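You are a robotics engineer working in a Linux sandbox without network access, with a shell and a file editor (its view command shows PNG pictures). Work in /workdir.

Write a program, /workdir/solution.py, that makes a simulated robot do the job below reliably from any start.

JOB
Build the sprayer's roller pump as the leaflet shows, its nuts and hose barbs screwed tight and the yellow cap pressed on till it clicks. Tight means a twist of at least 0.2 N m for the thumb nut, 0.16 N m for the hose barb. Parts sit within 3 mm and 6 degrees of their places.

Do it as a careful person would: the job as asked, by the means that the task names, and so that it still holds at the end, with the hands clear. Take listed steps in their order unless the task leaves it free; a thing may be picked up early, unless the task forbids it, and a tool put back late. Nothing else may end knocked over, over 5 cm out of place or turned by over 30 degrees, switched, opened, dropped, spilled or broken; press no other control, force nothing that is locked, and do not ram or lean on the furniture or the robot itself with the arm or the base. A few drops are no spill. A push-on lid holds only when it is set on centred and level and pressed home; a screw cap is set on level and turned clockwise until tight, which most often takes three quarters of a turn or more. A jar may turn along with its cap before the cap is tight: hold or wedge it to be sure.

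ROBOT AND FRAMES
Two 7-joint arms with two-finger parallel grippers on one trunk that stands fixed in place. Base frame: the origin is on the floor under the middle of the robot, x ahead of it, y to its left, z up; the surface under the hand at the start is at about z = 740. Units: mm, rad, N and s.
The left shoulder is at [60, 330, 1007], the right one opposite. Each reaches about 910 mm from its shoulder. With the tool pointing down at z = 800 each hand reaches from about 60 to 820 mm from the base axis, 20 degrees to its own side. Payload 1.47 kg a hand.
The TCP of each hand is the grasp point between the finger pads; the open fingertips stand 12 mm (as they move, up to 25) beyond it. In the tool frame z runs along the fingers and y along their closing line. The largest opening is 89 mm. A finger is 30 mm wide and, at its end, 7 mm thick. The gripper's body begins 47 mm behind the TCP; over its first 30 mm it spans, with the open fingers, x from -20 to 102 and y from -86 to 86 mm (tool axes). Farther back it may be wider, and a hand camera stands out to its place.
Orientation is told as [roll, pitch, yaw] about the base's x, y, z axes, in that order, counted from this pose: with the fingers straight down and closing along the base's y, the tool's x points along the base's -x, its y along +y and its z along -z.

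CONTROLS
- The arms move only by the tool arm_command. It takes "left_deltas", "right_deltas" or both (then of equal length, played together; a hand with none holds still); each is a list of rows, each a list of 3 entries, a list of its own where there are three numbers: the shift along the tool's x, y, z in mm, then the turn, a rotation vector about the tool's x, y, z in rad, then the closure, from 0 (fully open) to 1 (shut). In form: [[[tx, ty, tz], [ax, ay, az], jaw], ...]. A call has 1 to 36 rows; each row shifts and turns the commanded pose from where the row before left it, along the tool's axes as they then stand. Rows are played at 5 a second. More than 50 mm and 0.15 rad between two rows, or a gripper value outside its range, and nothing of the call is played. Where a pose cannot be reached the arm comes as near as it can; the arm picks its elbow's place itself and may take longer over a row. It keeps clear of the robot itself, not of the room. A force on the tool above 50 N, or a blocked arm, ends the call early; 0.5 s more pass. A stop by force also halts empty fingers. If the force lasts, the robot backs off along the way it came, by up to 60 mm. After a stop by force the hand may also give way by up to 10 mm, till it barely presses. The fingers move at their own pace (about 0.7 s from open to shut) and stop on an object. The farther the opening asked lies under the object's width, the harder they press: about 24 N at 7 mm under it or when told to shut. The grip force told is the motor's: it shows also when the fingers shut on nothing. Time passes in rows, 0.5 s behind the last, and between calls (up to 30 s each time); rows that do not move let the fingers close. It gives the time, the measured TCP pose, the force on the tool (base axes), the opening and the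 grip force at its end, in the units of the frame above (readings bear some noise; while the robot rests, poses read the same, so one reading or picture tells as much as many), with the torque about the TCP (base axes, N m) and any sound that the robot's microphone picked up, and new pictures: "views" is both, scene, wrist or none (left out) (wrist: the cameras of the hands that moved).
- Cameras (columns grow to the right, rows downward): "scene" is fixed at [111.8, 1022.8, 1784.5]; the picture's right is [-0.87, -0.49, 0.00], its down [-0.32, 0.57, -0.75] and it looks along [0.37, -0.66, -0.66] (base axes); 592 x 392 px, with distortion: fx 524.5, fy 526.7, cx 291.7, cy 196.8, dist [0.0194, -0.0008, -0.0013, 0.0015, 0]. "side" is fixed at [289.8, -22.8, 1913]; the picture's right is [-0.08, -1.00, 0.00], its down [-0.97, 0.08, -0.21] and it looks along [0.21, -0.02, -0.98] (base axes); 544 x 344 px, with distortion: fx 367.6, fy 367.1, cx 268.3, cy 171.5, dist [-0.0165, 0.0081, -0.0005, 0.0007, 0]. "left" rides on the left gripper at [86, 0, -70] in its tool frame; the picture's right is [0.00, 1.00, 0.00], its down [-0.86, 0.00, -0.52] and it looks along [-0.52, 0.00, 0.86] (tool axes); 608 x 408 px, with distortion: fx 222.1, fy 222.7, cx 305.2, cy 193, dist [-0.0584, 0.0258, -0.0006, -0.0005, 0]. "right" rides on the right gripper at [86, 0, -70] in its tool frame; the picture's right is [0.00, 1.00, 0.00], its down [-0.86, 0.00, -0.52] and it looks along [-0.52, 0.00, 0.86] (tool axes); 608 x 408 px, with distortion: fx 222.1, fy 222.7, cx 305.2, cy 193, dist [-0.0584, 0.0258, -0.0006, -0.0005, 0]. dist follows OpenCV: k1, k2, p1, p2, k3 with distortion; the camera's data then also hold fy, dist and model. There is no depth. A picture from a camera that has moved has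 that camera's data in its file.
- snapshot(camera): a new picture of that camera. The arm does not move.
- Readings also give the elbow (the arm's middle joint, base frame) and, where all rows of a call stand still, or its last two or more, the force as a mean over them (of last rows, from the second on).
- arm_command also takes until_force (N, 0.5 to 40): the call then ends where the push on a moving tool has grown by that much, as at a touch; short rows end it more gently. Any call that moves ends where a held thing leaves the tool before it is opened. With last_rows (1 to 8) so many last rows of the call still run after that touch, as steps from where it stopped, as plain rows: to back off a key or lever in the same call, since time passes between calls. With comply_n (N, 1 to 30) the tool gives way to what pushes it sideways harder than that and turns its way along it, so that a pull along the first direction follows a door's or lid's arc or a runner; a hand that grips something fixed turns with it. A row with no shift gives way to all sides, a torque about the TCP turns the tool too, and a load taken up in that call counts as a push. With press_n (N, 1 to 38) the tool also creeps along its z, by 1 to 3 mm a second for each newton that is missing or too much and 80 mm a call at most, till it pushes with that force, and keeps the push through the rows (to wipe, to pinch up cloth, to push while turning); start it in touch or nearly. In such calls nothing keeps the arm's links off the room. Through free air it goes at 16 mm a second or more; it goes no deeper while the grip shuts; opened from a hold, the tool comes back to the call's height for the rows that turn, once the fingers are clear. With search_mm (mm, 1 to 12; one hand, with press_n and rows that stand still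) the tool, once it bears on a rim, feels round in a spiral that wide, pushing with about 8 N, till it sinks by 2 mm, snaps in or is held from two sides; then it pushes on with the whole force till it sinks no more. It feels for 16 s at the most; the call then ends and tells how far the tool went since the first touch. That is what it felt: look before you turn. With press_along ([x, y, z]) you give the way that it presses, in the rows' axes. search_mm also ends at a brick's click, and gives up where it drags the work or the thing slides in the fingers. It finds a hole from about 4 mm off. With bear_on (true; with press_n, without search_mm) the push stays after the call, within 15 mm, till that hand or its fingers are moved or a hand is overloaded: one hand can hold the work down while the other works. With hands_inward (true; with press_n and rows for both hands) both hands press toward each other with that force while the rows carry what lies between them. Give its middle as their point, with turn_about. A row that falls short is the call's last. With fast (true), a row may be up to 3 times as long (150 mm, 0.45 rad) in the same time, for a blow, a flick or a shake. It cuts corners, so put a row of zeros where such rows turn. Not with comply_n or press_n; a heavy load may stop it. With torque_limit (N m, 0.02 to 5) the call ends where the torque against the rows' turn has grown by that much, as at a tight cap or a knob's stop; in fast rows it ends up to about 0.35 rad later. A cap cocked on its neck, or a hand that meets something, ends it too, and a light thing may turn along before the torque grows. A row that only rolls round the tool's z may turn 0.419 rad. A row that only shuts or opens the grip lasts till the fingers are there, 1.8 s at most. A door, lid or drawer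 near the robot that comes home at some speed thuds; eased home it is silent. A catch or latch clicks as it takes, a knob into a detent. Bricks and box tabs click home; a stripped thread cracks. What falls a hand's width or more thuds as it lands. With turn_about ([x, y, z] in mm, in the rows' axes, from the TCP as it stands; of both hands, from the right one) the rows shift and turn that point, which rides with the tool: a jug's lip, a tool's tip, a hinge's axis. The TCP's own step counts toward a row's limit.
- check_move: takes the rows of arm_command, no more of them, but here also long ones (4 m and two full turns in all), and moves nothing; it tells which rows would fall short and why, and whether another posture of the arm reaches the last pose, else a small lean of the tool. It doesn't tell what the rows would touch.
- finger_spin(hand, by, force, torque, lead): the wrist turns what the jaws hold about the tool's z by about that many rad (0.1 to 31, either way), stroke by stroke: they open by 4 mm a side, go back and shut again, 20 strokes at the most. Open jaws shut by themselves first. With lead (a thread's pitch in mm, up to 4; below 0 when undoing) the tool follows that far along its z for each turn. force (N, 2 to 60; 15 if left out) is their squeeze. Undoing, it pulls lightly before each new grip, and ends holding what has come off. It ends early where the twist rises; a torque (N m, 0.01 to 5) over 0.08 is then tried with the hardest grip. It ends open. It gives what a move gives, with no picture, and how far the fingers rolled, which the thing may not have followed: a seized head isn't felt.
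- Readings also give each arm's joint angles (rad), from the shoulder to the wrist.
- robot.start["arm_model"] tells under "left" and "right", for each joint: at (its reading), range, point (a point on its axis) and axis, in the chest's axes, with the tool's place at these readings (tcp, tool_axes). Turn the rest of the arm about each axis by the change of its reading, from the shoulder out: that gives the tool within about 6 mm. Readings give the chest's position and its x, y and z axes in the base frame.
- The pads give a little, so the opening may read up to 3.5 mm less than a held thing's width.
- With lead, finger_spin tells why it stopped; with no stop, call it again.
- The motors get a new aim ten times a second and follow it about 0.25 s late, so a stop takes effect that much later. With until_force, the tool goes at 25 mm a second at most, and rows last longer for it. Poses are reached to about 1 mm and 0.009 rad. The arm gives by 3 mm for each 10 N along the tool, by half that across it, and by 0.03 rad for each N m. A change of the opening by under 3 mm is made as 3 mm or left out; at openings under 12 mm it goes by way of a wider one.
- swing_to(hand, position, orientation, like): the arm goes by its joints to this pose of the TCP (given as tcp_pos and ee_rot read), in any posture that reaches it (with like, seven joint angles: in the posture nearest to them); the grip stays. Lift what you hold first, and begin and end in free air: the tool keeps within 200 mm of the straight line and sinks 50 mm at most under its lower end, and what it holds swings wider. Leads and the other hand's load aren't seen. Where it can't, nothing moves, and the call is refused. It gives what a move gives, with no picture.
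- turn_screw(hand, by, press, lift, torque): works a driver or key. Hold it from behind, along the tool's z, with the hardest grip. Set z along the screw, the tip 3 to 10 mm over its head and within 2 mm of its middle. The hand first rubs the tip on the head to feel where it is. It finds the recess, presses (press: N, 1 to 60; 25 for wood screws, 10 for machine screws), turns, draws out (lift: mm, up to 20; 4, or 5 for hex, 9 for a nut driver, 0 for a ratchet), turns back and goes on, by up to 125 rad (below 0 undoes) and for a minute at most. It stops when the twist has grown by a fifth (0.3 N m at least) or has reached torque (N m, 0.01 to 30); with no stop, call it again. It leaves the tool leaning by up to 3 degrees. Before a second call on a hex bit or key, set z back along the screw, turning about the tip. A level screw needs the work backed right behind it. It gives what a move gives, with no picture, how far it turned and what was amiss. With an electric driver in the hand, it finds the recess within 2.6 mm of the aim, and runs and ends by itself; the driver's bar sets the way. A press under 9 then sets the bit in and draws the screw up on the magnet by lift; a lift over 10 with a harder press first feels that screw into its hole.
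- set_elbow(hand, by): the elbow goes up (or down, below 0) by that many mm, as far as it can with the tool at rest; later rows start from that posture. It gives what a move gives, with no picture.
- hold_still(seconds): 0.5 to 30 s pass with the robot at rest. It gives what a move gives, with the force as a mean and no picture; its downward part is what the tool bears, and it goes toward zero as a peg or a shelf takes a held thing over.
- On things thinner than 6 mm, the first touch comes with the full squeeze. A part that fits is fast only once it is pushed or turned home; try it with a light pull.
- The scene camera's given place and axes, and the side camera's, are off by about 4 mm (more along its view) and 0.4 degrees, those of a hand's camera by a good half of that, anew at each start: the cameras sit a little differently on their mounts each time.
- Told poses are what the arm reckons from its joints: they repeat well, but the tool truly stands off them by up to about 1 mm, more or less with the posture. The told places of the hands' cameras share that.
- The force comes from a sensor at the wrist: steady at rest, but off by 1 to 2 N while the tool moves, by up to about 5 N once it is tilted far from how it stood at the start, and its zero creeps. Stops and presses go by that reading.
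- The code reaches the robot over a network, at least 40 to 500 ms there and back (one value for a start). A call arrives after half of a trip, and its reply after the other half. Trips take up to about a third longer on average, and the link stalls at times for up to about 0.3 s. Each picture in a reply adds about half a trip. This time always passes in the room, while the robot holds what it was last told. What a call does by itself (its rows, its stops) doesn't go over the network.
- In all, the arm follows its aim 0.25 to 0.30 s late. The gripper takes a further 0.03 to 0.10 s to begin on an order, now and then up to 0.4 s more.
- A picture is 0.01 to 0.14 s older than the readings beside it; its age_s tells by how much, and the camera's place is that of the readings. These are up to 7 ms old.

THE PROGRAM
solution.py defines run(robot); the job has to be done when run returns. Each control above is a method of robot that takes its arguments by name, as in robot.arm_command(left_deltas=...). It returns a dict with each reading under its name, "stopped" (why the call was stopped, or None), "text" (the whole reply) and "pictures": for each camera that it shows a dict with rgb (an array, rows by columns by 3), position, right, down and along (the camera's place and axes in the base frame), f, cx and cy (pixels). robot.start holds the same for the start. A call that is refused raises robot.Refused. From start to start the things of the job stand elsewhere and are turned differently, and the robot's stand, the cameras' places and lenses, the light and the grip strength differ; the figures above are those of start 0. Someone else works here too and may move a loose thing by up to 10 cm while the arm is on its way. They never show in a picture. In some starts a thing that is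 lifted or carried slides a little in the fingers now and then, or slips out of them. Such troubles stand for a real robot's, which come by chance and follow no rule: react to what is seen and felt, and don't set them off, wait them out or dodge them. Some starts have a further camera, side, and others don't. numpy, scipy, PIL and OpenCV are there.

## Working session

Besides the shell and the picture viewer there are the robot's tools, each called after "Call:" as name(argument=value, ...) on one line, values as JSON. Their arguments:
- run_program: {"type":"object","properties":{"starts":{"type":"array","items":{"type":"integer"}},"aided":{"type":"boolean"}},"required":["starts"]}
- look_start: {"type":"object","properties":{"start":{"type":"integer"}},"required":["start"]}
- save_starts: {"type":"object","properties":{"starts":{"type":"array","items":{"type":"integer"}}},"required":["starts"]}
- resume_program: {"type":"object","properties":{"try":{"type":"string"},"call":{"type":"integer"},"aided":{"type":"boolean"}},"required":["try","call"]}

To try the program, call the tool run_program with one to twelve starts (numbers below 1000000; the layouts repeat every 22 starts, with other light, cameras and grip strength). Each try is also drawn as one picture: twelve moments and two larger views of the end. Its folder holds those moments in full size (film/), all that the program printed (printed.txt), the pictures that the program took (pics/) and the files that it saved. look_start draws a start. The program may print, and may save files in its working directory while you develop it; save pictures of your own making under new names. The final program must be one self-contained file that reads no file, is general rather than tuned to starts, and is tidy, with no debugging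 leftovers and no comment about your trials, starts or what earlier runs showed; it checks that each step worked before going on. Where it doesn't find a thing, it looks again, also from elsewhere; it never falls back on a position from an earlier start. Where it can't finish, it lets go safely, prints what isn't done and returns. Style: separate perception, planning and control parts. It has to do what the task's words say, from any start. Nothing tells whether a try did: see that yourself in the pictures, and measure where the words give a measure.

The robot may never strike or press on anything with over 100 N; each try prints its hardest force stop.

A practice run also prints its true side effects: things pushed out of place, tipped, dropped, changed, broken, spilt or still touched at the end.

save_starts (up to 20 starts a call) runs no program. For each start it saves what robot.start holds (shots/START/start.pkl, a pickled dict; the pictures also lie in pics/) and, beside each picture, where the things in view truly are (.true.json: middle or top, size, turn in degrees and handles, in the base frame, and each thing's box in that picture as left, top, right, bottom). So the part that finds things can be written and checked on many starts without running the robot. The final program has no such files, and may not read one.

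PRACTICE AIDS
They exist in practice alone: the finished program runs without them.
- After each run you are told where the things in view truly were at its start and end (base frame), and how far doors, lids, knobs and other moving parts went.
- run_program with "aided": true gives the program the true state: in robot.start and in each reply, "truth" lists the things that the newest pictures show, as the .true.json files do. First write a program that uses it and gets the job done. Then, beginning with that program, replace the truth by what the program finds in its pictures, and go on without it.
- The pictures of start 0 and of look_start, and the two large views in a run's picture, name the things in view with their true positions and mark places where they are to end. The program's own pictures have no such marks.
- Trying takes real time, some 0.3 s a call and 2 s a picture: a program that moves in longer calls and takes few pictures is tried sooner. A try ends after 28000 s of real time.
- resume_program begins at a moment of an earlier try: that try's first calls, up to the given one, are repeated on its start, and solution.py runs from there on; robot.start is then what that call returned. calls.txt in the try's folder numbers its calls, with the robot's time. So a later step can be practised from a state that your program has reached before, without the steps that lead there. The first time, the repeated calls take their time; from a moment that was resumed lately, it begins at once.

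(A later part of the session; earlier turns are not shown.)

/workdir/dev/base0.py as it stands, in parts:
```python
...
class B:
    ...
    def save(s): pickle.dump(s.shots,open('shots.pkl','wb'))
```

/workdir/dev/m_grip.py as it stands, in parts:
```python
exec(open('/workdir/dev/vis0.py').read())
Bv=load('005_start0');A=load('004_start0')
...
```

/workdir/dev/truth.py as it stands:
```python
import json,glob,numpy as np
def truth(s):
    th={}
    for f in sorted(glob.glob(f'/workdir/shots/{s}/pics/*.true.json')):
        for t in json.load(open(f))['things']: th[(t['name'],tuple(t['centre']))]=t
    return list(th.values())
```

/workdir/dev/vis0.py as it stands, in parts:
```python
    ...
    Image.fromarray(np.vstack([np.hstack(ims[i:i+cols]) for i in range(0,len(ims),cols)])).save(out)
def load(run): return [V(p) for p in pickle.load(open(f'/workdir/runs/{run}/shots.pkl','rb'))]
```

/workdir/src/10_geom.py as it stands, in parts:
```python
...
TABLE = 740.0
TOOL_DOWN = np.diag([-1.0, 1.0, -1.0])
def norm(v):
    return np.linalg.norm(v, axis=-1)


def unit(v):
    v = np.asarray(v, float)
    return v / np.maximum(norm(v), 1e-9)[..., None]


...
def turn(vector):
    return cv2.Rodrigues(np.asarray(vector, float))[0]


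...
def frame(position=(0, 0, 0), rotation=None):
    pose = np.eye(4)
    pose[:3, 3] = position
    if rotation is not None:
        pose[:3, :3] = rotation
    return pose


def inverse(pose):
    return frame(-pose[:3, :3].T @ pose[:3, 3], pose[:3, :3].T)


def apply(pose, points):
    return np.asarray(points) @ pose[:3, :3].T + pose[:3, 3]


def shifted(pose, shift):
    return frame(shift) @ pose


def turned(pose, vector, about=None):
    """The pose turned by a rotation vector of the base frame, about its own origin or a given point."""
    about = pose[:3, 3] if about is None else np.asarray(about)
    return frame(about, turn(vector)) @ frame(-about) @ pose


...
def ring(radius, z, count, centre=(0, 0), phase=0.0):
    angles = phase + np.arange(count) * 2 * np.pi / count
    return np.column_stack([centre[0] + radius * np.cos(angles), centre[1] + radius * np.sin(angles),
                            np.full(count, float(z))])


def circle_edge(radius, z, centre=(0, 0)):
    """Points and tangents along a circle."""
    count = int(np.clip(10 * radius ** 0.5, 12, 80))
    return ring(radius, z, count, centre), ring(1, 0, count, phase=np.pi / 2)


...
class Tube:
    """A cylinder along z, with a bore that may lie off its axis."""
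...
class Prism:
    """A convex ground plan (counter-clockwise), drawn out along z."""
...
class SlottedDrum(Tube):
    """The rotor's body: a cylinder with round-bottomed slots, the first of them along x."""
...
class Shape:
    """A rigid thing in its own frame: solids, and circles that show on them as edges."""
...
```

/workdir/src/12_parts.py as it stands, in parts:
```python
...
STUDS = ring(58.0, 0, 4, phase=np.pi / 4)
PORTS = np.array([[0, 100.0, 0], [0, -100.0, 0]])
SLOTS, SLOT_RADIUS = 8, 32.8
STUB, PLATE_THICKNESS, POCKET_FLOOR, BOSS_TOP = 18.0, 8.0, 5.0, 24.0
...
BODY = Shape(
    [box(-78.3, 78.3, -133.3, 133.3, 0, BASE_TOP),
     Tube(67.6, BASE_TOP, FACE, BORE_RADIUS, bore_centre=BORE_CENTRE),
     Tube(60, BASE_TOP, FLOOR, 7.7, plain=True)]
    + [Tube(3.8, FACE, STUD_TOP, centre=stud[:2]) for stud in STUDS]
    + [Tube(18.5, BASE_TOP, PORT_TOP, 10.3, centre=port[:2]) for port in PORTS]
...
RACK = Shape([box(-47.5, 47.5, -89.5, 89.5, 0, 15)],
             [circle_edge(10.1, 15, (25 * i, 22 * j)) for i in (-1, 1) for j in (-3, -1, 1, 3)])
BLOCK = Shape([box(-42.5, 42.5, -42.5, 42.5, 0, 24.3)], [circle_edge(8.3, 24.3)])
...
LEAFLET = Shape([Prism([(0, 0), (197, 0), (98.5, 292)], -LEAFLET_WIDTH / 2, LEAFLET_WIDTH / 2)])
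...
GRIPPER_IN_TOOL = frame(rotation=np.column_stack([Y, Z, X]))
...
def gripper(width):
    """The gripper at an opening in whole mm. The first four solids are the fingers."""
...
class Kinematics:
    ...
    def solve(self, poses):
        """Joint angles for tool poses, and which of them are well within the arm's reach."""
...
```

View /tmp/a.png

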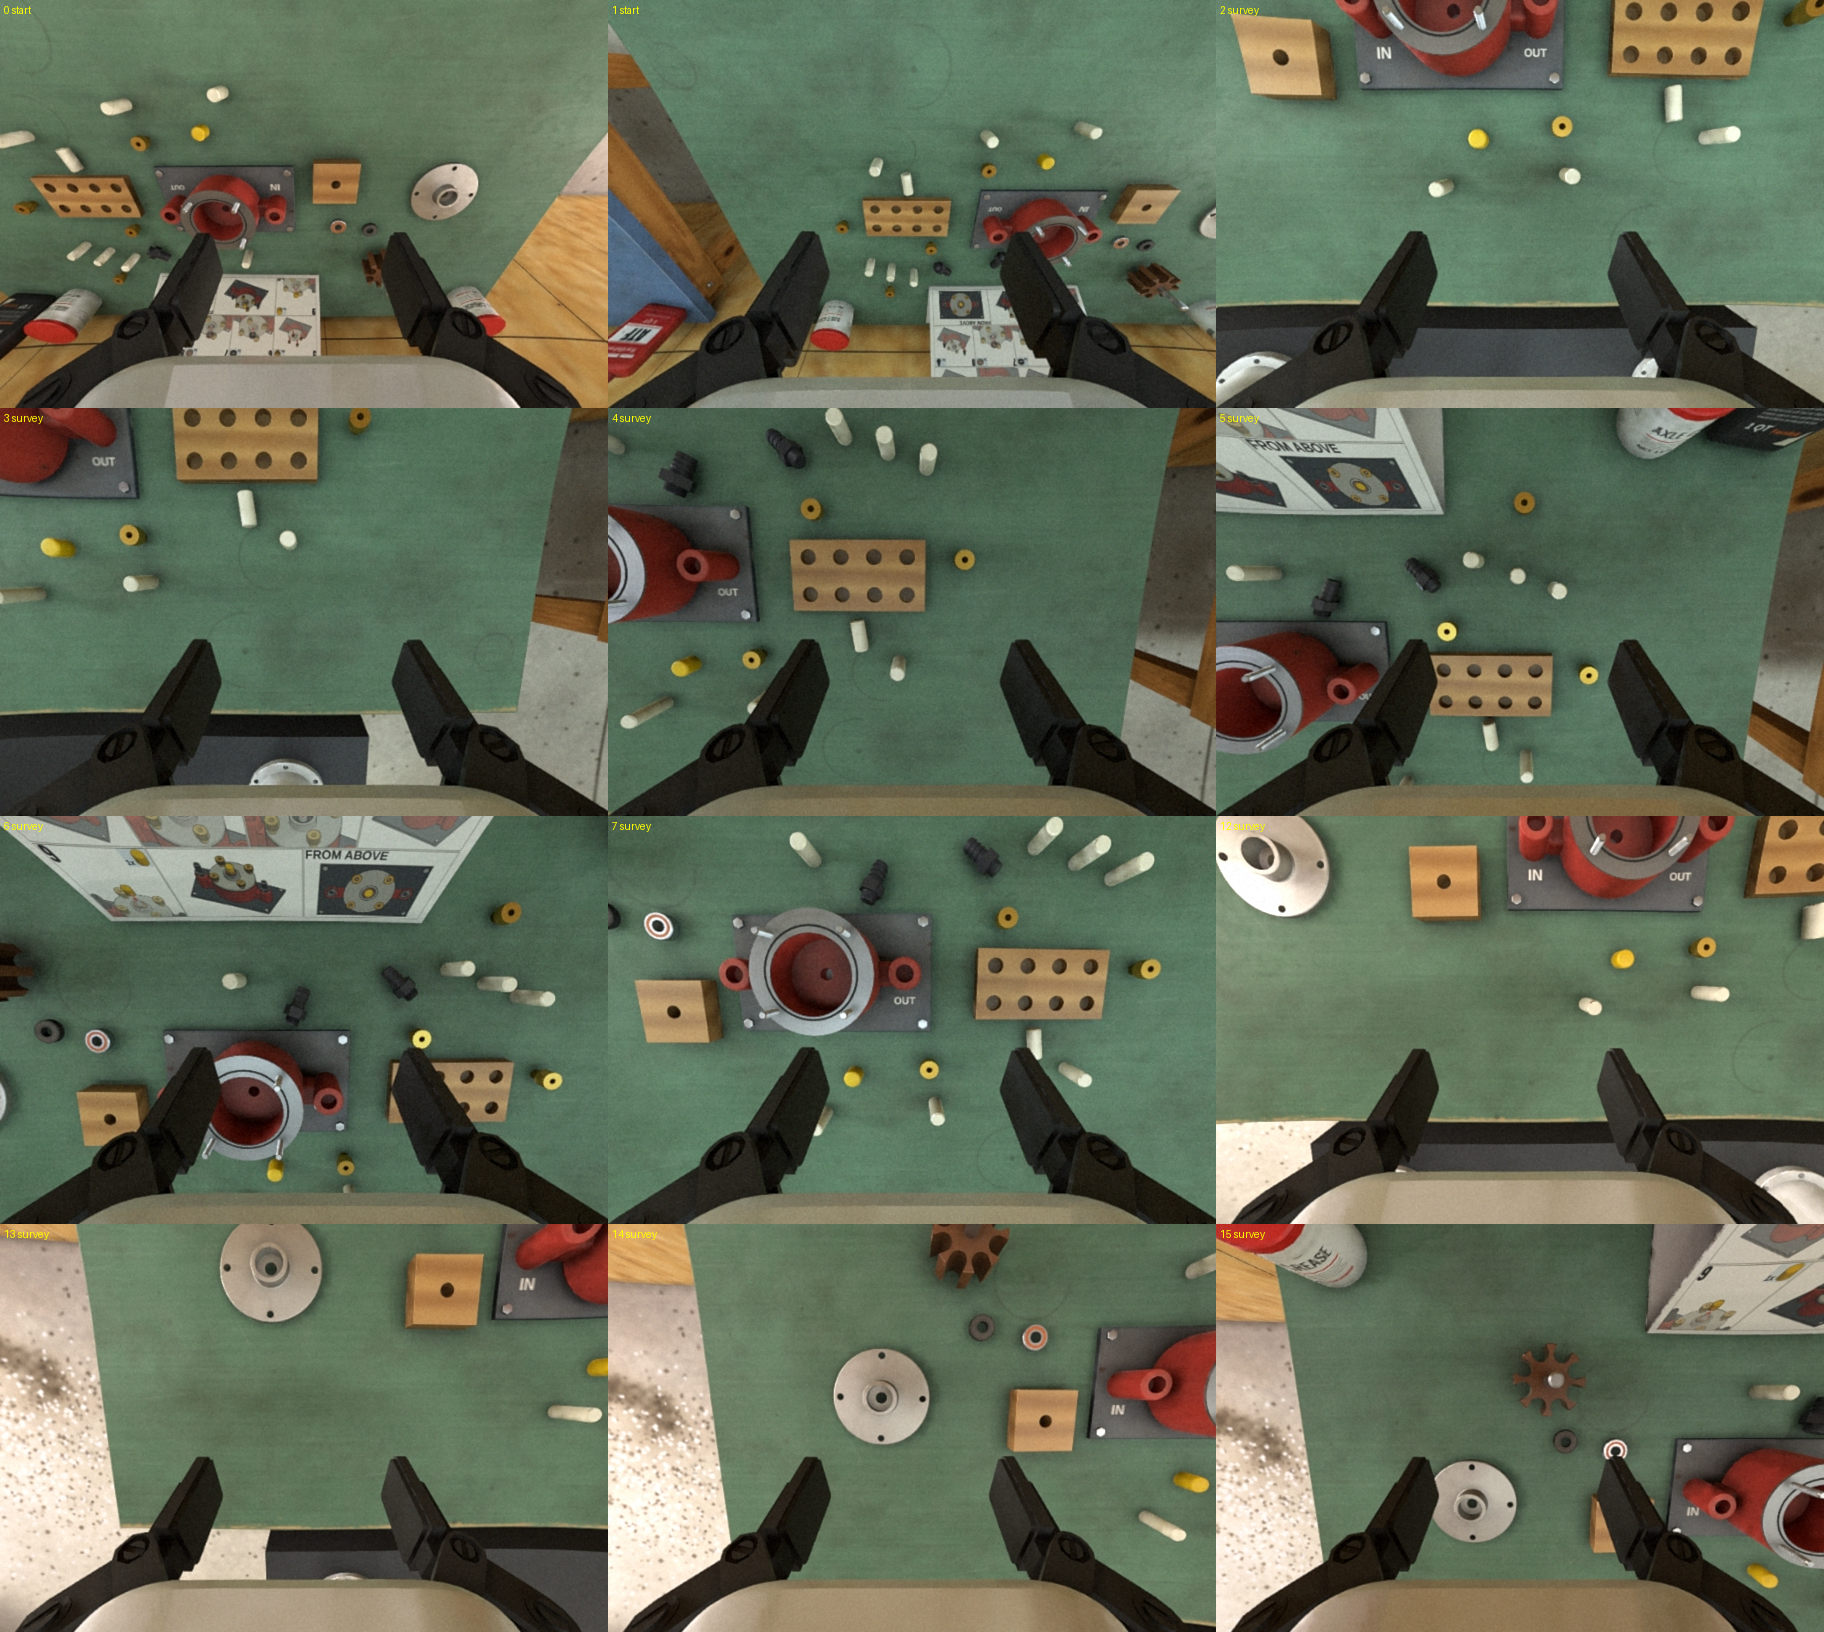

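```bash
cd /workdir && cat > dev/build.sh <<'EOF'
#!/bin/bash
# usage: build.sh [extra dev files...]
cd /workdir; cat src/*.py "$@" > solution.py; python -m py_compile solution.py && rm -rf __pycache__; wc -l solution.py
EOF
chmod +x dev/build.sh
python - <<'EOF'
import sys; sys.path.insert(0,'dev')
from truth import truth
import numpy as np, collections
D=collections.defaultdict(list)
for s in range(22):
    for t in truth(s):
        c=np.array(t['centre']); d=min(np.hypot(c[0]-60,c[1]-330),np.hypot(c[0]-60,c[1]+330))
        D[t['name']].append((int(d),s,t['tilt'],t['foot_top_z'][0]))
for k,v in D.items(): print(k,len(v),sorted(v)[::-1][:9], 'near',sorted(v)[:2])
import pickle
S=pickle.load(open('runs/006_start3/shots.pkl','rb')); print({k:(v if k not in('rgb','read') else None) for k,v in S[3].items()}); print(S[3]['read'])
EOF
```

```text
slotted rotor 22 [(704, 0, 0, 740.0), (697, 1, 0, 740.0), (696, 21, 0, 740.0), (680, 7, 0, 740.0), (668, 16, 0, 740.0), (652, 2, 0, 740.0), (635, 17, 0, 740.0), (627, 13, 0, 740.0), (618, 9, 0, 740.0)] near [(318, 6, 0, 740.0), (318, 12, 25, 718.0)]
pump roller 176 [(846, 8, 0, 740.0), (838, 3, 0, 740.0), (797, 19, 0, 740.0), (784, 21, 0, 740.0), (784, 20, 0, 740.0), (776, 20, 0, 740.0), (772, 17, 0, 740.0), (768, 2, 0, 740.0), (759, 11, 0, 740.0)] near [(313, 7, 0, 740.0), (321, 13, 0, 740.0)]
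end plate 22 [(696, 12, 0, 740.0), (668, 7, 0, 740.0), (615, 17, 0, 740.0), (614, 3, 0, 740.0), (610, 16, 0, 740.0), (603, 13, 0, 740.0), (598, 5, 0, 740.0), (592, 6, 0, 740.0), (577, 9, 0, 740.0)] near [(329, 2, 0, 740.0), (370, 18, 0, 740.0)]
shaft seal 22 [(834, 10, 0, 740.0), (806, 20, 0, 740.0), (802, 4, 0, 740.0), (787, 19, 0, 740.0), (780, 6, 0, 740.0), (734, 21, 0, 740.0), (702, 15, 0, 740.0), (698, 13, 0, 740.0), (682, 16, 0, 740.0)] near [(320, 5, 0, 740.0), (372, 9, 0, 740.0)]
pump bearing 22 [(860, 6, 0, 740.0), (788, 8, 0, 740.0), (786, 11, 0, 740.0), (723, 9, 0, 740.0), (711, 4, 0, 740.0), (698, 21, 0, 740.0), (681, 10, 0, 740.0), (673, 5, 0, 740.0), (670, 20, 0, 740.0)] near [(389, 18, 0, 740.0), (392, 7, 0, 740.0)]
thumb nut 88 [(784, 8, 0, 740.0), (777, 0, 0, 740.0), (770, 5, 0, 740.0), (770, 4, 0, 740.0), (768, 15, 0, 740.0), (766, 21, 0, 740.0), (765, 1, 0, 740.0), (752, 21, 0, 740.0), (731, 14, 0, 740.0)] near [(335, 18, 0, 740.0), (339, 16, 0, 740.0)]
{'position': array([ 424.9, -321.4, 1058.4]), 'right': array([-1.e-03, -1.e+00,  5.e-04]), 'down': array([-0.9903,  0.001 ,  0.1393]), 'along': array([-1.393e-01, -4.000e-04, -9.903e-01]), 'f': 222.1, 'cx': 305.2, 'cy': 193.0, 'fy': 222.7, 'dist': array([-0.0584,  0.0258, -0.0006, -0.0005,  0.    ]), 'model': 'radial', 'age_s': 0.056, 'rgb': None, 'tag': 'survey', 'cam': 'right', 'read': None}
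{'stopped': None, 't': 9.7, 'left_tcp_pos': [330.0, 480.0, 1019.6], 'left_ee_rot': [0.003, 0.0, 2.07], 'left_contact_force': [0.1, -0.3, -0.3], 'left_wrist_torque': [0.05, 0.0, 0.02], 'left_width': 88.8, 'left_grasp_force': 0.1, 'left_joint angles': [-0.494, -0.581, -0.01, 2.416, -0.007, 1.312, -1.573], 'left_elbow': [-43.0, 275.2, 1281.1], 'right_tcp_pos': [373.5, -321.1, 960.1], 'right_ee_rot': [-0.002, 0.403, 3.142], 'right_contact_force': [0.3, 0.0, 0.1], 'right_wrist_torque': [0.01, 0.02, 0.0], 'right_width': 88.8, 'right_grasp_force': 0.1, 'right_joint angles': [0.035, -0.899, -0.002, 2.902, -0.019, 0.735, 0.045], 'right_elbow': [-137.0, -336.9, 1229.9], 'chest position': [0.1, -0.0, 1006.9], 'chest axes': [[1.0, -0.0001, -0.0001], [0.0001, 1.0, 0.0], [0.0001, 0.0, 1.0]]}
```

```bash
cd /workdir && cat > src/14_kinds.py <<'EOF'


class Kind:
    """A kind of thing: its shape and colour, and the tilts at which it can rest on a level top.

    period is the turn about its axis after which it looks the same, 0 for a round thing.
    """

    def __init__(self, name, count, shape, colour, tilts=(0,), period=0.0, levels=(), two_ended=False):
        self.name, self.count, self.shape, self.colour = name, count, shape, colour
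        self.tilts, self.period, self.levels, self.two_ended = np.radians(tilts), period, levels, two_ended
        self.height = float(shape.corners[:, 2].max())

    def rests(self):
        """Rotations in which the thing can rest."""
        step = min(0.3, 7 / self.shape.reach)
        spins = np.linspace(0, self.period, int(np.ceil(self.period / step)) or 1, endpoint=False)
        for tilt in self.tilts:
            if tilt % np.pi == 0:
                yield from (turn(Z * spin) @ turn(Y * tilt) for spin in spins)
            else:
                for yaw in np.arange(0, np.pi if self.two_ended else 2 * np.pi, np.pi / 12):
                    for spin in spins if self.shape.reach > 50 else [0]:
                        yield turn(Z * yaw) @ turn(Y * tilt) @ turn(Z * spin)

    @functools.cached_property
    def probes(self):
        """Points just under the thing's skin, and points a little outside it."""
        depth = float(np.clip(self.shape.reach / 12, 1.5, 4))
        low, high = self.shape.corners.min(0) - 4 * depth, self.shape.corners.max(0) + 4 * depth
        points = np.random.default_rng(0).uniform(low, high, (20000, 3))
        distance = self.shape.distance(points) / depth
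        count = int(np.clip(2.5 * self.shape.reach, 50, 150))
        return points[(distance < -0.7) & (distance > -2)][:count], points[(distance > 1.5) & (distance < 3)][:count]


PUMP = Kind('pump body', 1, BODY, 'painted', period=np.pi)
ROLLER_RACK = Kind('rack', 1, RACK, 'wood', period=np.pi, levels=(4.0, 15.0))
ROTOR_BLOCK = Kind('block', 1, BLOCK, 'wood', period=np.pi / 2, levels=(6.3, 24.3))
ROTOR = Kind('rotor', 1, Shape([SlottedDrum(41.5, STUB, 61.6, SLOTS, SLOT_RADIUS, 10.0), Tube(7.5, 0, 111, chamfer=1.5)]),
             'brown', tilts=(0, 25, 90), period=2 * np.pi / SLOTS)
ROLLER = Kind('roller', SLOTS, Shape([Tube(9.5, 0, 44, chamfer=1.2)]), 'pale', tilts=(0, 90), two_ended=True)
PLATE = Kind('end plate', 1,
             Shape([Tube(67.5, 0, PLATE_THICKNESS, 17.7), Tube(23.6, PLATE_THICKNESS - 1, BOSS_TOP, 17.7),
                    Tube(20, 0, POCKET_FLOOR, 8.0, plain=True)],
                   [circle_edge(8.0, POCKET_FLOOR)] + [circle_edge(4.6, PLATE_THICKNESS, stud) for stud in STUDS]),
             'pale', period=np.pi / 2)
NUT = Kind('thumb nut', len(STUDS), Shape([Tube(7.8, 0, 11.5, 4.0), Tube(12.7, 11, 23, 4.0)]), 'yellow',
           tilts=(0, 90, 180))
SEAL = Kind('seal', 1, Shape([Tube(17.3, 0, 8, 7.6)]), 'dark', two_ended=True)
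BEARING = Kind('bearing', 1,
               Shape([Tube(17.5, 0, 11, 7.6)], [circle_edge(r, z) for r in (10.6, 14.7) for z in (0, 11)]),
               'shiny', two_ended=True)
BARB = Kind('hose barb', len(PORTS),
            Shape([Tube(9.2, 0, 12), Prism(ring(15.4, 0, 6, phase=np.pi / 6), 11.4, 24.6), Tube(9.4, 24, 52)]),
            'dark', tilts=(0, 97.4), period=np.pi / 3)
CAP = Kind('cap', 1, Shape([Tube(12.2, 0, 21.5)]), 'yellow', tilts=(0, 90))
TENT = Kind('leaflet', 1, LEAFLET, 'pale')
PARTS = (ROTOR, PLATE, ROLLER, NUT, CAP, BEARING, BARB, SEAL)


class Thing:
    """A thing of some kind at a pose."""

    def __init__(self, kind, pose):
        self.kind, self.pose = kind, pose

    @property
    def middle(self):
        return apply(self.pose, self.kind.shape.middle)

    @property
    def axis(self):
        return self.pose[:3, 2]

    @property
    def corners(self):
        return apply(self.pose, self.kind.shape.corners)

    def distance(self, points):
        return self.kind.shape.distance(apply(inverse(self.pose), points))

    def hides(self, points, eye):
        back = inverse(self.pose)
        return self.kind.shape.hides(apply(back, points), apply(back, eye))
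EOF
cat > src/20_view.py <<'EOF'


# ======================================================================================================================
# Perception
# ======================================================================================================================

TABLE_COLOUR = np.array([85.0, 118.0, 88.0])
MOUNT_SPREAD = np.array([2.5, 2.5, 2.5, 0.005, 0.005, 0.005])

# Tests on a pixel's redness log(R/G), blueness log(B/G) and brightness, the table's being -0.33, -0.29 and 1.
COLOURS = {
    'table': lambda red, blue, light: (red < -0.17) & (blue < -0.08),
    'pale': lambda red, blue, light: (red > -0.17) & (red < 0.22) & (blue > -0.42) & (light > 0.8),
    'yellow': lambda red, blue, light: (red > -0.12) & (red < 0.7) & (blue < -0.45 - 0.8 * red),
    'dark': lambda red, blue, light: (red > -0.19) & (red < 0.3) & (blue > -0.25) & (light < 0.75),
    'brown': lambda red, blue, light: (red > 0.25) & (red < 1.1) & (blue < -0.1) & (light < 0.85),
    'wood': lambda red, blue, light: (red > 0.15) & (red < 0.7) & (blue < -0.25) & (blue > -1.0) & (light > 0.35),
    'shiny': lambda red, blue, light: (red > -0.15) & (blue > -0.35 - 0.6 * red) & (light > 0.6 - 0.4 * red),
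    'painted': lambda red, blue, light: (red > -0.17) & (blue > -0.25),
    'red': lambda red, blue, light: (red > 0.75) & (blue > -0.3),
}


class Camera:
    """A hand's camera: how it truly sits on its mount, and its last known colour balance."""

    def __init__(self):
        self.mount = np.eye(4)
        self.gain = np.ones(3)


class View:
    """One picture of a hand's camera."""

    def __init__(self, picture, camera, tool, width):
        self.camera, self.tool, self.width = camera, tool, width
        axes = np.column_stack([picture['right'], picture['down'], picture['along']])
        self.told = frame(picture['position'], Rotation.from_matrix(axes).as_matrix())
        self.focal = np.array([picture['f'], picture['fy']])
        self.centre = np.array([picture['cx'], picture['cy']])
        self.distortion = np.asarray(picture['dist'], float)
        self.rgb = picture['rgb']
        self.size = np.array(self.rgb.shape[1::-1])
        green = self.rgb[self.rgb[..., 1] > 1.15 * self.rgb[..., ::2].max(axis=2) + 4]
        if len(green) > 3000:
            camera.gain = TABLE_COLOUR / np.median(green, axis=0)
        self.image = cv2.GaussianBlur((self.rgb * camera.gain).astype(np.float32), (0, 0), 0.6)
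        self.masks = {}
        self.clear = self.clear_of_gripper()

    @property
    def pose(self):
        return self.told @ self.camera.mount

    @property
    def eye(self):
        return self.pose[:3, 3]

    def distorted(self, flat):
        k1, k2, p1, p2, k3 = self.distortion
        x, y = flat[..., 0], flat[..., 1]
        r = x * x + y * y
        gain = 1 + r * (k1 + r * (k2 + r * k3))
        return np.stack([x * gain + 2 * p1 * x * y + p2 * (r + 2 * x * x),
                         y * gain + 2 * p2 * x * y + p1 * (r + 2 * y * y)], axis=-1)

    def project(self, points):
        seen = apply(inverse(self.pose), points)
        flat = np.clip(seen[..., :2] / np.maximum(seen[..., 2:], 1), -2.2, 2.2)
        return self.distorted(flat) * self.focal + self.centre

    def rays(self, pixels):
        wanted = (np.asarray(pixels, float) - self.centre) / self.focal
        flat = wanted
        for _ in range(6):
            flat = flat + wanted - self.distorted(flat)
        return unit(np.concatenate([flat, np.ones_like(flat[..., :1])], axis=-1)) @ self.pose[:3, :3].T

    def at_height(self, pixels, z):
        rays = self.rays(pixels)
        return self.eye + rays * (z - self.eye[2]) / np.minimum(rays[..., 2:], -0.05)

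    def clear_of_gripper(self):
        """The part of the picture that the gripper does not cover."""
        covered = np.zeros(self.rgb.shape[:2], np.uint8)
        for solid in gripper(round(self.width)).solids[:7]:
            pixels = self.project(apply(self.tool @ GRIPPER_IN_TOOL, solid.corners()))
            cv2.fillConvexPoly(covered, cv2.convexHull(pixels.round().astype(np.int32)), 1)
        covered[int(0.85 * self.size[1]):] = 1
        covered[[0, -1]] = covered[:, [0, -1]] = 1
        return cv2.dilate(covered, np.ones((9, 9), np.uint8)) == 0

    def mask(self, colour):
        if colour not in self.masks:
            r, g, b = cv2.split(np.maximum(self.image, 0) + 2)
            self.masks[colour] = COLOURS[colour](np.log(r / g), np.log(b / g), g / TABLE_COLOUR[1]) & self.clear
        return self.masks[colour]

    def lookup(self, image, pixels):
        columns, rows = np.moveaxis(np.clip(pixels + 0.5, 0, self.size - 1).astype(int), -1, 0)
        return image[rows, columns]

    def sees(self, points, others=()):
        """Which points show in the picture, covered neither by the gripper nor by other things."""
        seen = self.lookup(self.clear, self.project(points))
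        for other in others:
            if seen.any():
                seen[seen] = ~other.hides(points[seen], self.eye)
        return seen

    def nearest_edges(self, pixels, normals, span):
        """Offsets (px) along the normals to the picture's nearest strong edges, and the strengths of these."""
        offsets = np.arange(-span - 1, span + 1.01, 0.5)
        profile = 0
        for side in (-1, 0, 1):
            line = (pixels + side * normals[:, ::-1] * [-1, 1])[:, None] + normals[:, None] * offsets[:, None]
            profile = profile + cv2.remap(self.image, line.astype(np.float32), None, cv2.INTER_CUBIC) / 3
        slope = norm(profile[:, 2:] - profile[:, :-2])
        before, here, after = slope[:, :-2], slope[:, 1:-1], slope[:, 2:]
        offsets = offsets[2:-2]
        merit = np.where((here > before) & (here >= after), np.sqrt(here) * np.exp(-(offsets / span) ** 2 / 0.72), 0)
        best = np.arange(len(pixels)), merit.argmax(axis=1)
        bend = np.minimum(before[best] - 2 * here[best] + after[best], -1e-6)
        fine = np.clip(0.25 * (before[best] - after[best]) / bend, -0.5, 0.5)
        return offsets[best[1]] + fine, np.where(merit[best] > 0, here[best], 0)


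def in_the_way(thing, others, eye):
    """The other things that come near the line of sight to a thing."""
    middle = thing.middle
    length = norm(eye - middle)
    toward = (eye - middle) / length
    near = []
    for other in others:
        offset = other.middle - middle
        miss = norm(offset - toward * np.clip(offset @ toward, 0, length))
        if other is not thing and miss < other.kind.shape.reach + thing.kind.shape.reach:
            near.append(other)
    return near


def outline(thing, view, others):
    """The thing's edges that the view shows, as points and tangents."""
    eye = apply(inverse(thing.pose), view.eye)
    points, tangents = thing.kind.shape.edges(eye)
    shown = view.sees(apply(thing.pose, points))
    shown[shown] = ~thing.kind.shape.hides(points[shown], eye)
    points, tangents = apply(thing.pose, points[shown]), tangents[shown] @ thing.pose[:3, :3].T
    shown = view.sees(points, in_the_way(thing, others, view.eye))
    return points[shown], tangents[shown]


def edge_equations(thing, view, points, tangents, span):
    """How far the picture's edges lie from the thing's, and how that changes as the thing or the camera moves."""
    pixels = view.project(points)
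    along = unit(view.project(points + 0.1 * tangents) - pixels)
    normals = along[:, ::-1] * [1, -1]
    misses, strengths = view.nearest_edges(pixels, normals, span)
    pull = np.column_stack([np.sum((view.project(points + 0.1 * axis) - pixels) * normals, 1) / 0.1
                            for axis in (X, Y, Z)])
    by_thing = np.hstack([pull, np.cross(points - thing.middle, pull)])
    axes = view.pose[:3, :3]
    by_camera = -np.hstack([pull @ axes, np.cross(points - view.eye, pull) @ axes])
    return misses, np.clip((strengths - 4) / 14, 0, 1), by_thing, by_camera


def resting_spread(thing, place=6.0, height=0.8):
    """How far a thing on a level top may be off, as a 6x6 covariance of shift and turn."""
    spread = np.diag([place ** 2, place ** 2, height ** 2, 0.003 ** 2, 0.003 ** 2, 0])
    upright = abs(thing.axis[2]) > 0.99
    if not upright or thing.kind.period:
        spread[5, 5] = 0.15 ** 2
    if not upright:
        tipping = unit(np.cross(Z, thing.axis))
        spread[3:, 3:] += 0.02 ** 2 * np.outer(tipping, tipping)
        if thing.kind is ROTOR:
            spread[3:, 3:] += 0.15 ** 2 * np.outer(thing.axis, thing.axis)
    return spread + 1e-8 * np.eye(6)


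def fit(things, spreads, views, others=(), spans=(5, 3, 2, 1.5), camera=None):
    """Moves the things, and the camera on its mount if one is given, until their edges lie on the pictures' edges.

    Returns the share of the edges that the pictures bear out.
    """
    size = 6 * len(things) + 6
    stiffness = np.zeros((size, size))
    for k, spread in enumerate([*spreads, np.diag(MOUNT_SPREAD ** 2)]):
        stiffness[6 * k:6 * k + 6, 6 * k:6 * k + 6] = np.linalg.inv(spread)
    moved, borne_out = np.zeros(size), 0.0
    for span in spans:
        rows, misses, weights = [], [], []
        for (k, thing), view in itertools.product(enumerate(things), views):
            points, tangents = outline(thing, view, [*things, *others])
            if len(points) > 3:
                miss, weight, by_thing, by_camera = edge_equations(thing, view, points, tangents, span)
                row = np.zeros((len(points), size))
                row[:, 6 * k:6 * k + 6] = by_thing
                row[:, -6:] = by_camera * (view.camera is camera)
                rows.append(row), misses.append(miss), weights.append(weight)
        if not rows:
            return 0.0
        rows, misses, weights = np.vstack(rows), np.concatenate(misses), np.concatenate(weights)
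        step = np.zeros(size)
        for _ in range(6):
            trust = weights / (1 + ((misses - rows @ step) / (0.25 * span)) ** 2)
            step = np.linalg.solve(rows.T @ (rows * trust[:, None]) + stiffness,
                                   rows.T @ (trust * misses) - stiffness @ moved)
        moved += step
        for thing, own in zip(things, step.reshape(-1, 6)):
            thing.pose = shifted(turned(thing.pose, own[3:], thing.middle), own[:3])
        if camera:
            camera.mount = camera.mount @ frame(step[-6:-3], turn(step[-3:]))
        borne_out = float(np.mean(weights * (abs(misses - rows @ step) < 0.9)))
    return borne_out


def colour_share(colour, points, views):
    """For each point, the share of the views in which it shows in this colour."""
    hits, counts = 0.0, 0.0
    for view in views:
        pixels = view.project(points)
        hits = hits + view.lookup(view.mask(colour), pixels)
        counts = counts + view.lookup(view.clear, pixels)
    return (hits + 0.005) / (counts + 0.01)


def likeness(kind, poses, views):
    """How well poses agree with the pictures: the kind's colour within the shape, and not around it."""
    inner, outer = (np.einsum('nij,mj->nmi', poses[:, :3, :3], probes) + poses[:, None, :3, 3]
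                    for probes in kind.probes)
    within, around = colour_share(kind.colour, inner, views), colour_share(kind.colour, outer, views)
    score = within.mean(axis=1) - (around ** 3).mean(axis=1)
    if kind in (NUT, CAP):
        hole = colour_share(kind.colour, poses[:, :3, 3] + kind.height * poses[:, :3, 2], views)
        score -= 0.4 * (poses[:, 2, 2] > 0.9) * (hole if kind is NUT else 1 - hole)
    return score


def best_views(point, views, others, count=5):
    """The views that show a point from nearest and steepest."""
    around = point + np.vstack([ring(8, 0, 4), [[0, 0, 0]]])
    clear = [view for view in views if view.sees(around, others).sum() >= 4]
    return sorted(clear, key=lambda view: norm(view.eye - point) / unit(view.eye - point)[2] ** 2)[:count]


def blobs(colour, view, least, most):
    """The middles of patches of a colour that would cover between least and most square mm of the table."""
    mask = cv2.morphologyEx(view.mask(colour).astype(np.uint8), cv2.MORPH_OPEN, np.ones((2, 2), np.uint8))
    _, _, stats, middles = cv2.connectedComponentsWithStats(mask)
    for area, pixel in zip(stats[1:, cv2.CC_STAT_AREA], middles[1:]):
        if area > 15:
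            a, b, c = view.at_height(pixel + np.array([[0, 0], [1, 0], [0, 1]]), TABLE + 15)
            if least < area * norm(np.cross(b - a, c - a)) < most:
                yield pixel


def levels_under(point, fixtures):
    """The heights at which something may rest near a point."""
    levels = [TABLE]
    for fixture in fixtures:
        if fixture.distance(np.array([[point[0], point[1], TABLE + 2]]))[0] < 12:
            levels += [TABLE + level for level in fixture.kind.levels]
    return levels


def guess_rest(kind, view, pixel, views, levels):
    """The resting pose of a kind, near a pixel's line of sight, that agrees best with the views."""
    pitch = float(np.clip(kind.shape.reach / 8, 2.5, 8))
    poses = []
    for rotation, level in itertools.product(kind.rests(), levels):
        middle = rotation @ kind.probes[0].mean(axis=0)
        lift = level - (kind.shape.corners @ rotation[2]).min()
        poses.append(frame(view.at_height(pixel, lift + middle[2]) - middle, rotation))
    poses = np.array(poses)
    for step, keep in ((2.5 * pitch, 12), (pitch, 4), (pitch / 2, 1)):
        poses = np.repeat(poses, 9, axis=0)
        poses[:, :2, 3] += np.tile(list(itertools.product((-step, 0, step), repeat=2)), (len(poses) // 9, 1))
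        scores = likeness(kind, poses, views)
        poses = poses[np.argsort(-scores)[:keep]]
    return poses[0], float(scores.max())


def overlap(thing, others):
    inner = apply(thing.pose, thing.kind.probes[0])
    return any(np.mean(other.distance(inner) < -1) > 0.1 for other in others)


def detect(kinds, views, known, wanted=lambda point: True):
    """Finds resting things of some kinds that share a colour. Returns (score, thing) pairs, the surest first."""
    colour, reach = kinds[0].colour, max(kind.shape.reach for kind in kinds)
    seeds = [(view, pixel) for view in views for pixel in blobs(colour, view, 0.25 * reach ** 2, 6 * reach ** 2)]
    seeds.sort(key=lambda seed: seed[0].rays(seed[1])[2])
    found, tried = [], []
    for view, pixel in seeds:
        spot = view.at_height(pixel, TABLE + 12)
        ray = view.at_height(np.tile(pixel, (4, 1)), TABLE + np.array([[3], [12], [22], [35]]))
        taken = any(thing.distance(ray).min() < 6 for _, thing in found)
        if taken or not wanted(spot) or sum(norm(spot - other) < 0.3 * reach for other in tried) > 1:
            continue
        tried.append(spot)
        others = known + [thing for _, thing in found]
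        if any(other.hides(spot[None] + 8 * Z, view.eye)[0] for other in known):
            continue
        close = best_views(spot + 8 * Z, views, known) or [view]
        candidates = []
        for kind in kinds:
            pose, score = guess_rest(kind, view, pixel, close, levels_under(spot, known))
            if score > 0.3:
                thing = Thing(kind, pose)
                edges = fit([thing], [resting_spread(thing)], close, others)
                score = likeness(kind, thing.pose[None], close)[0]
                if score > 0.3 and not overlap(thing, others):
                    candidates.append((score + edges, thing))
        if candidates:
            found.append(max(candidates, key=lambda pair: pair[0]))
    return sorted(found, key=lambda pair: -pair[0])
EOF
cat > dev/off.py <<'EOF'
import sys,pickle,glob,time
sys.path.insert(0,'/workdir/dev')
for f in sorted(glob.glob('/workdir/src/*.py')): exec(compile(open(f).read(),f,'exec'))
from truth import truth
from PIL import Image
np.set_printoptions(precision=2,suppress=True,linewidth=160)
def tool_of(r,h): return frame(r[h+'_tcp_pos'],Rotation.from_euler('xyz',r[h+'_ee_rot']).as_matrix()@TOOL_DOWN)
def load(run):
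    cams={'left':Camera(),'right':Camera()}; V=[]
    for p in pickle.load(open(f'/workdir/runs/{run}/shots.pkl','rb')):
        v=View(p,cams[p['cam']],tool_of(p['read'],p['cam']),p['read'][p['cam']+'_width']); v.tag=p.get('tag'); v.hand=p['cam']; V.append(v)
    return V,cams
def draw(v,things,sc=2,label=True):
    im=cv2.resize(v.rgb,None,fx=sc,fy=sc,interpolation=cv2.INTER_CUBIC)
    for t in things:
        P,_=outline(t,v,things)
        if len(P):
            uv=v.project(P)
            for u in uv: cv2.circle(im,tuple(int(a) for a in (u+.5)*sc-.5),1 if sc>2 else 0,(0,255,255) if t.kind.colour!='pale' else (255,0,255),-1)
            if label: cv2.putText(im,t.kind.name[:6],tuple(int(a) for a in uv.min(0)*sc),0,0.35,(255,255,255))
    return im
def sheet(ims,cols,out='/tmp/a.png'):
    ims=list(ims)
    while len(ims)%cols: ims.append(ims[0]*0)
    Image.fromarray(np.vstack([np.hstack(ims[i:i+cols]) for i in range(0,len(ims),cols)])).save(out)
PAL={'table':(0,90,0),'pale':(255,255,255),'yellow':(255,255,0),'dark':(60,60,200),'wood':(255,150,80),'brown':(120,60,0),'red':(255,0,0)}
def classes(v):
    im=np.zeros_like(v.rgb); im[v.clear]=(255,0,255)
    for k,c in PAL.items(): im[v.mask(k)]=c
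    return im
EOF
cat > /tmp/t.py <<'EOF'
exec(open('/workdir/dev/off.py').read())
ims=[]
for s,i in((0,7),(0,15),(6,17),(10,16),(14,4),(19,6)):
    V,c=load(f'006_start{s}'); v=V[i]; im=np.clip(v.image,0,255).astype(np.uint8); im[~v.clear]=im[~v.clear]//2+60; ims+=[im,classes(v)]
sheet([cv2.resize(i,None,fx=.8,fy=.8,interpolation=cv2.INTER_AREA) for i in ims],4)
EOF
python /tmp/t.py
```

```text
(no output)
```

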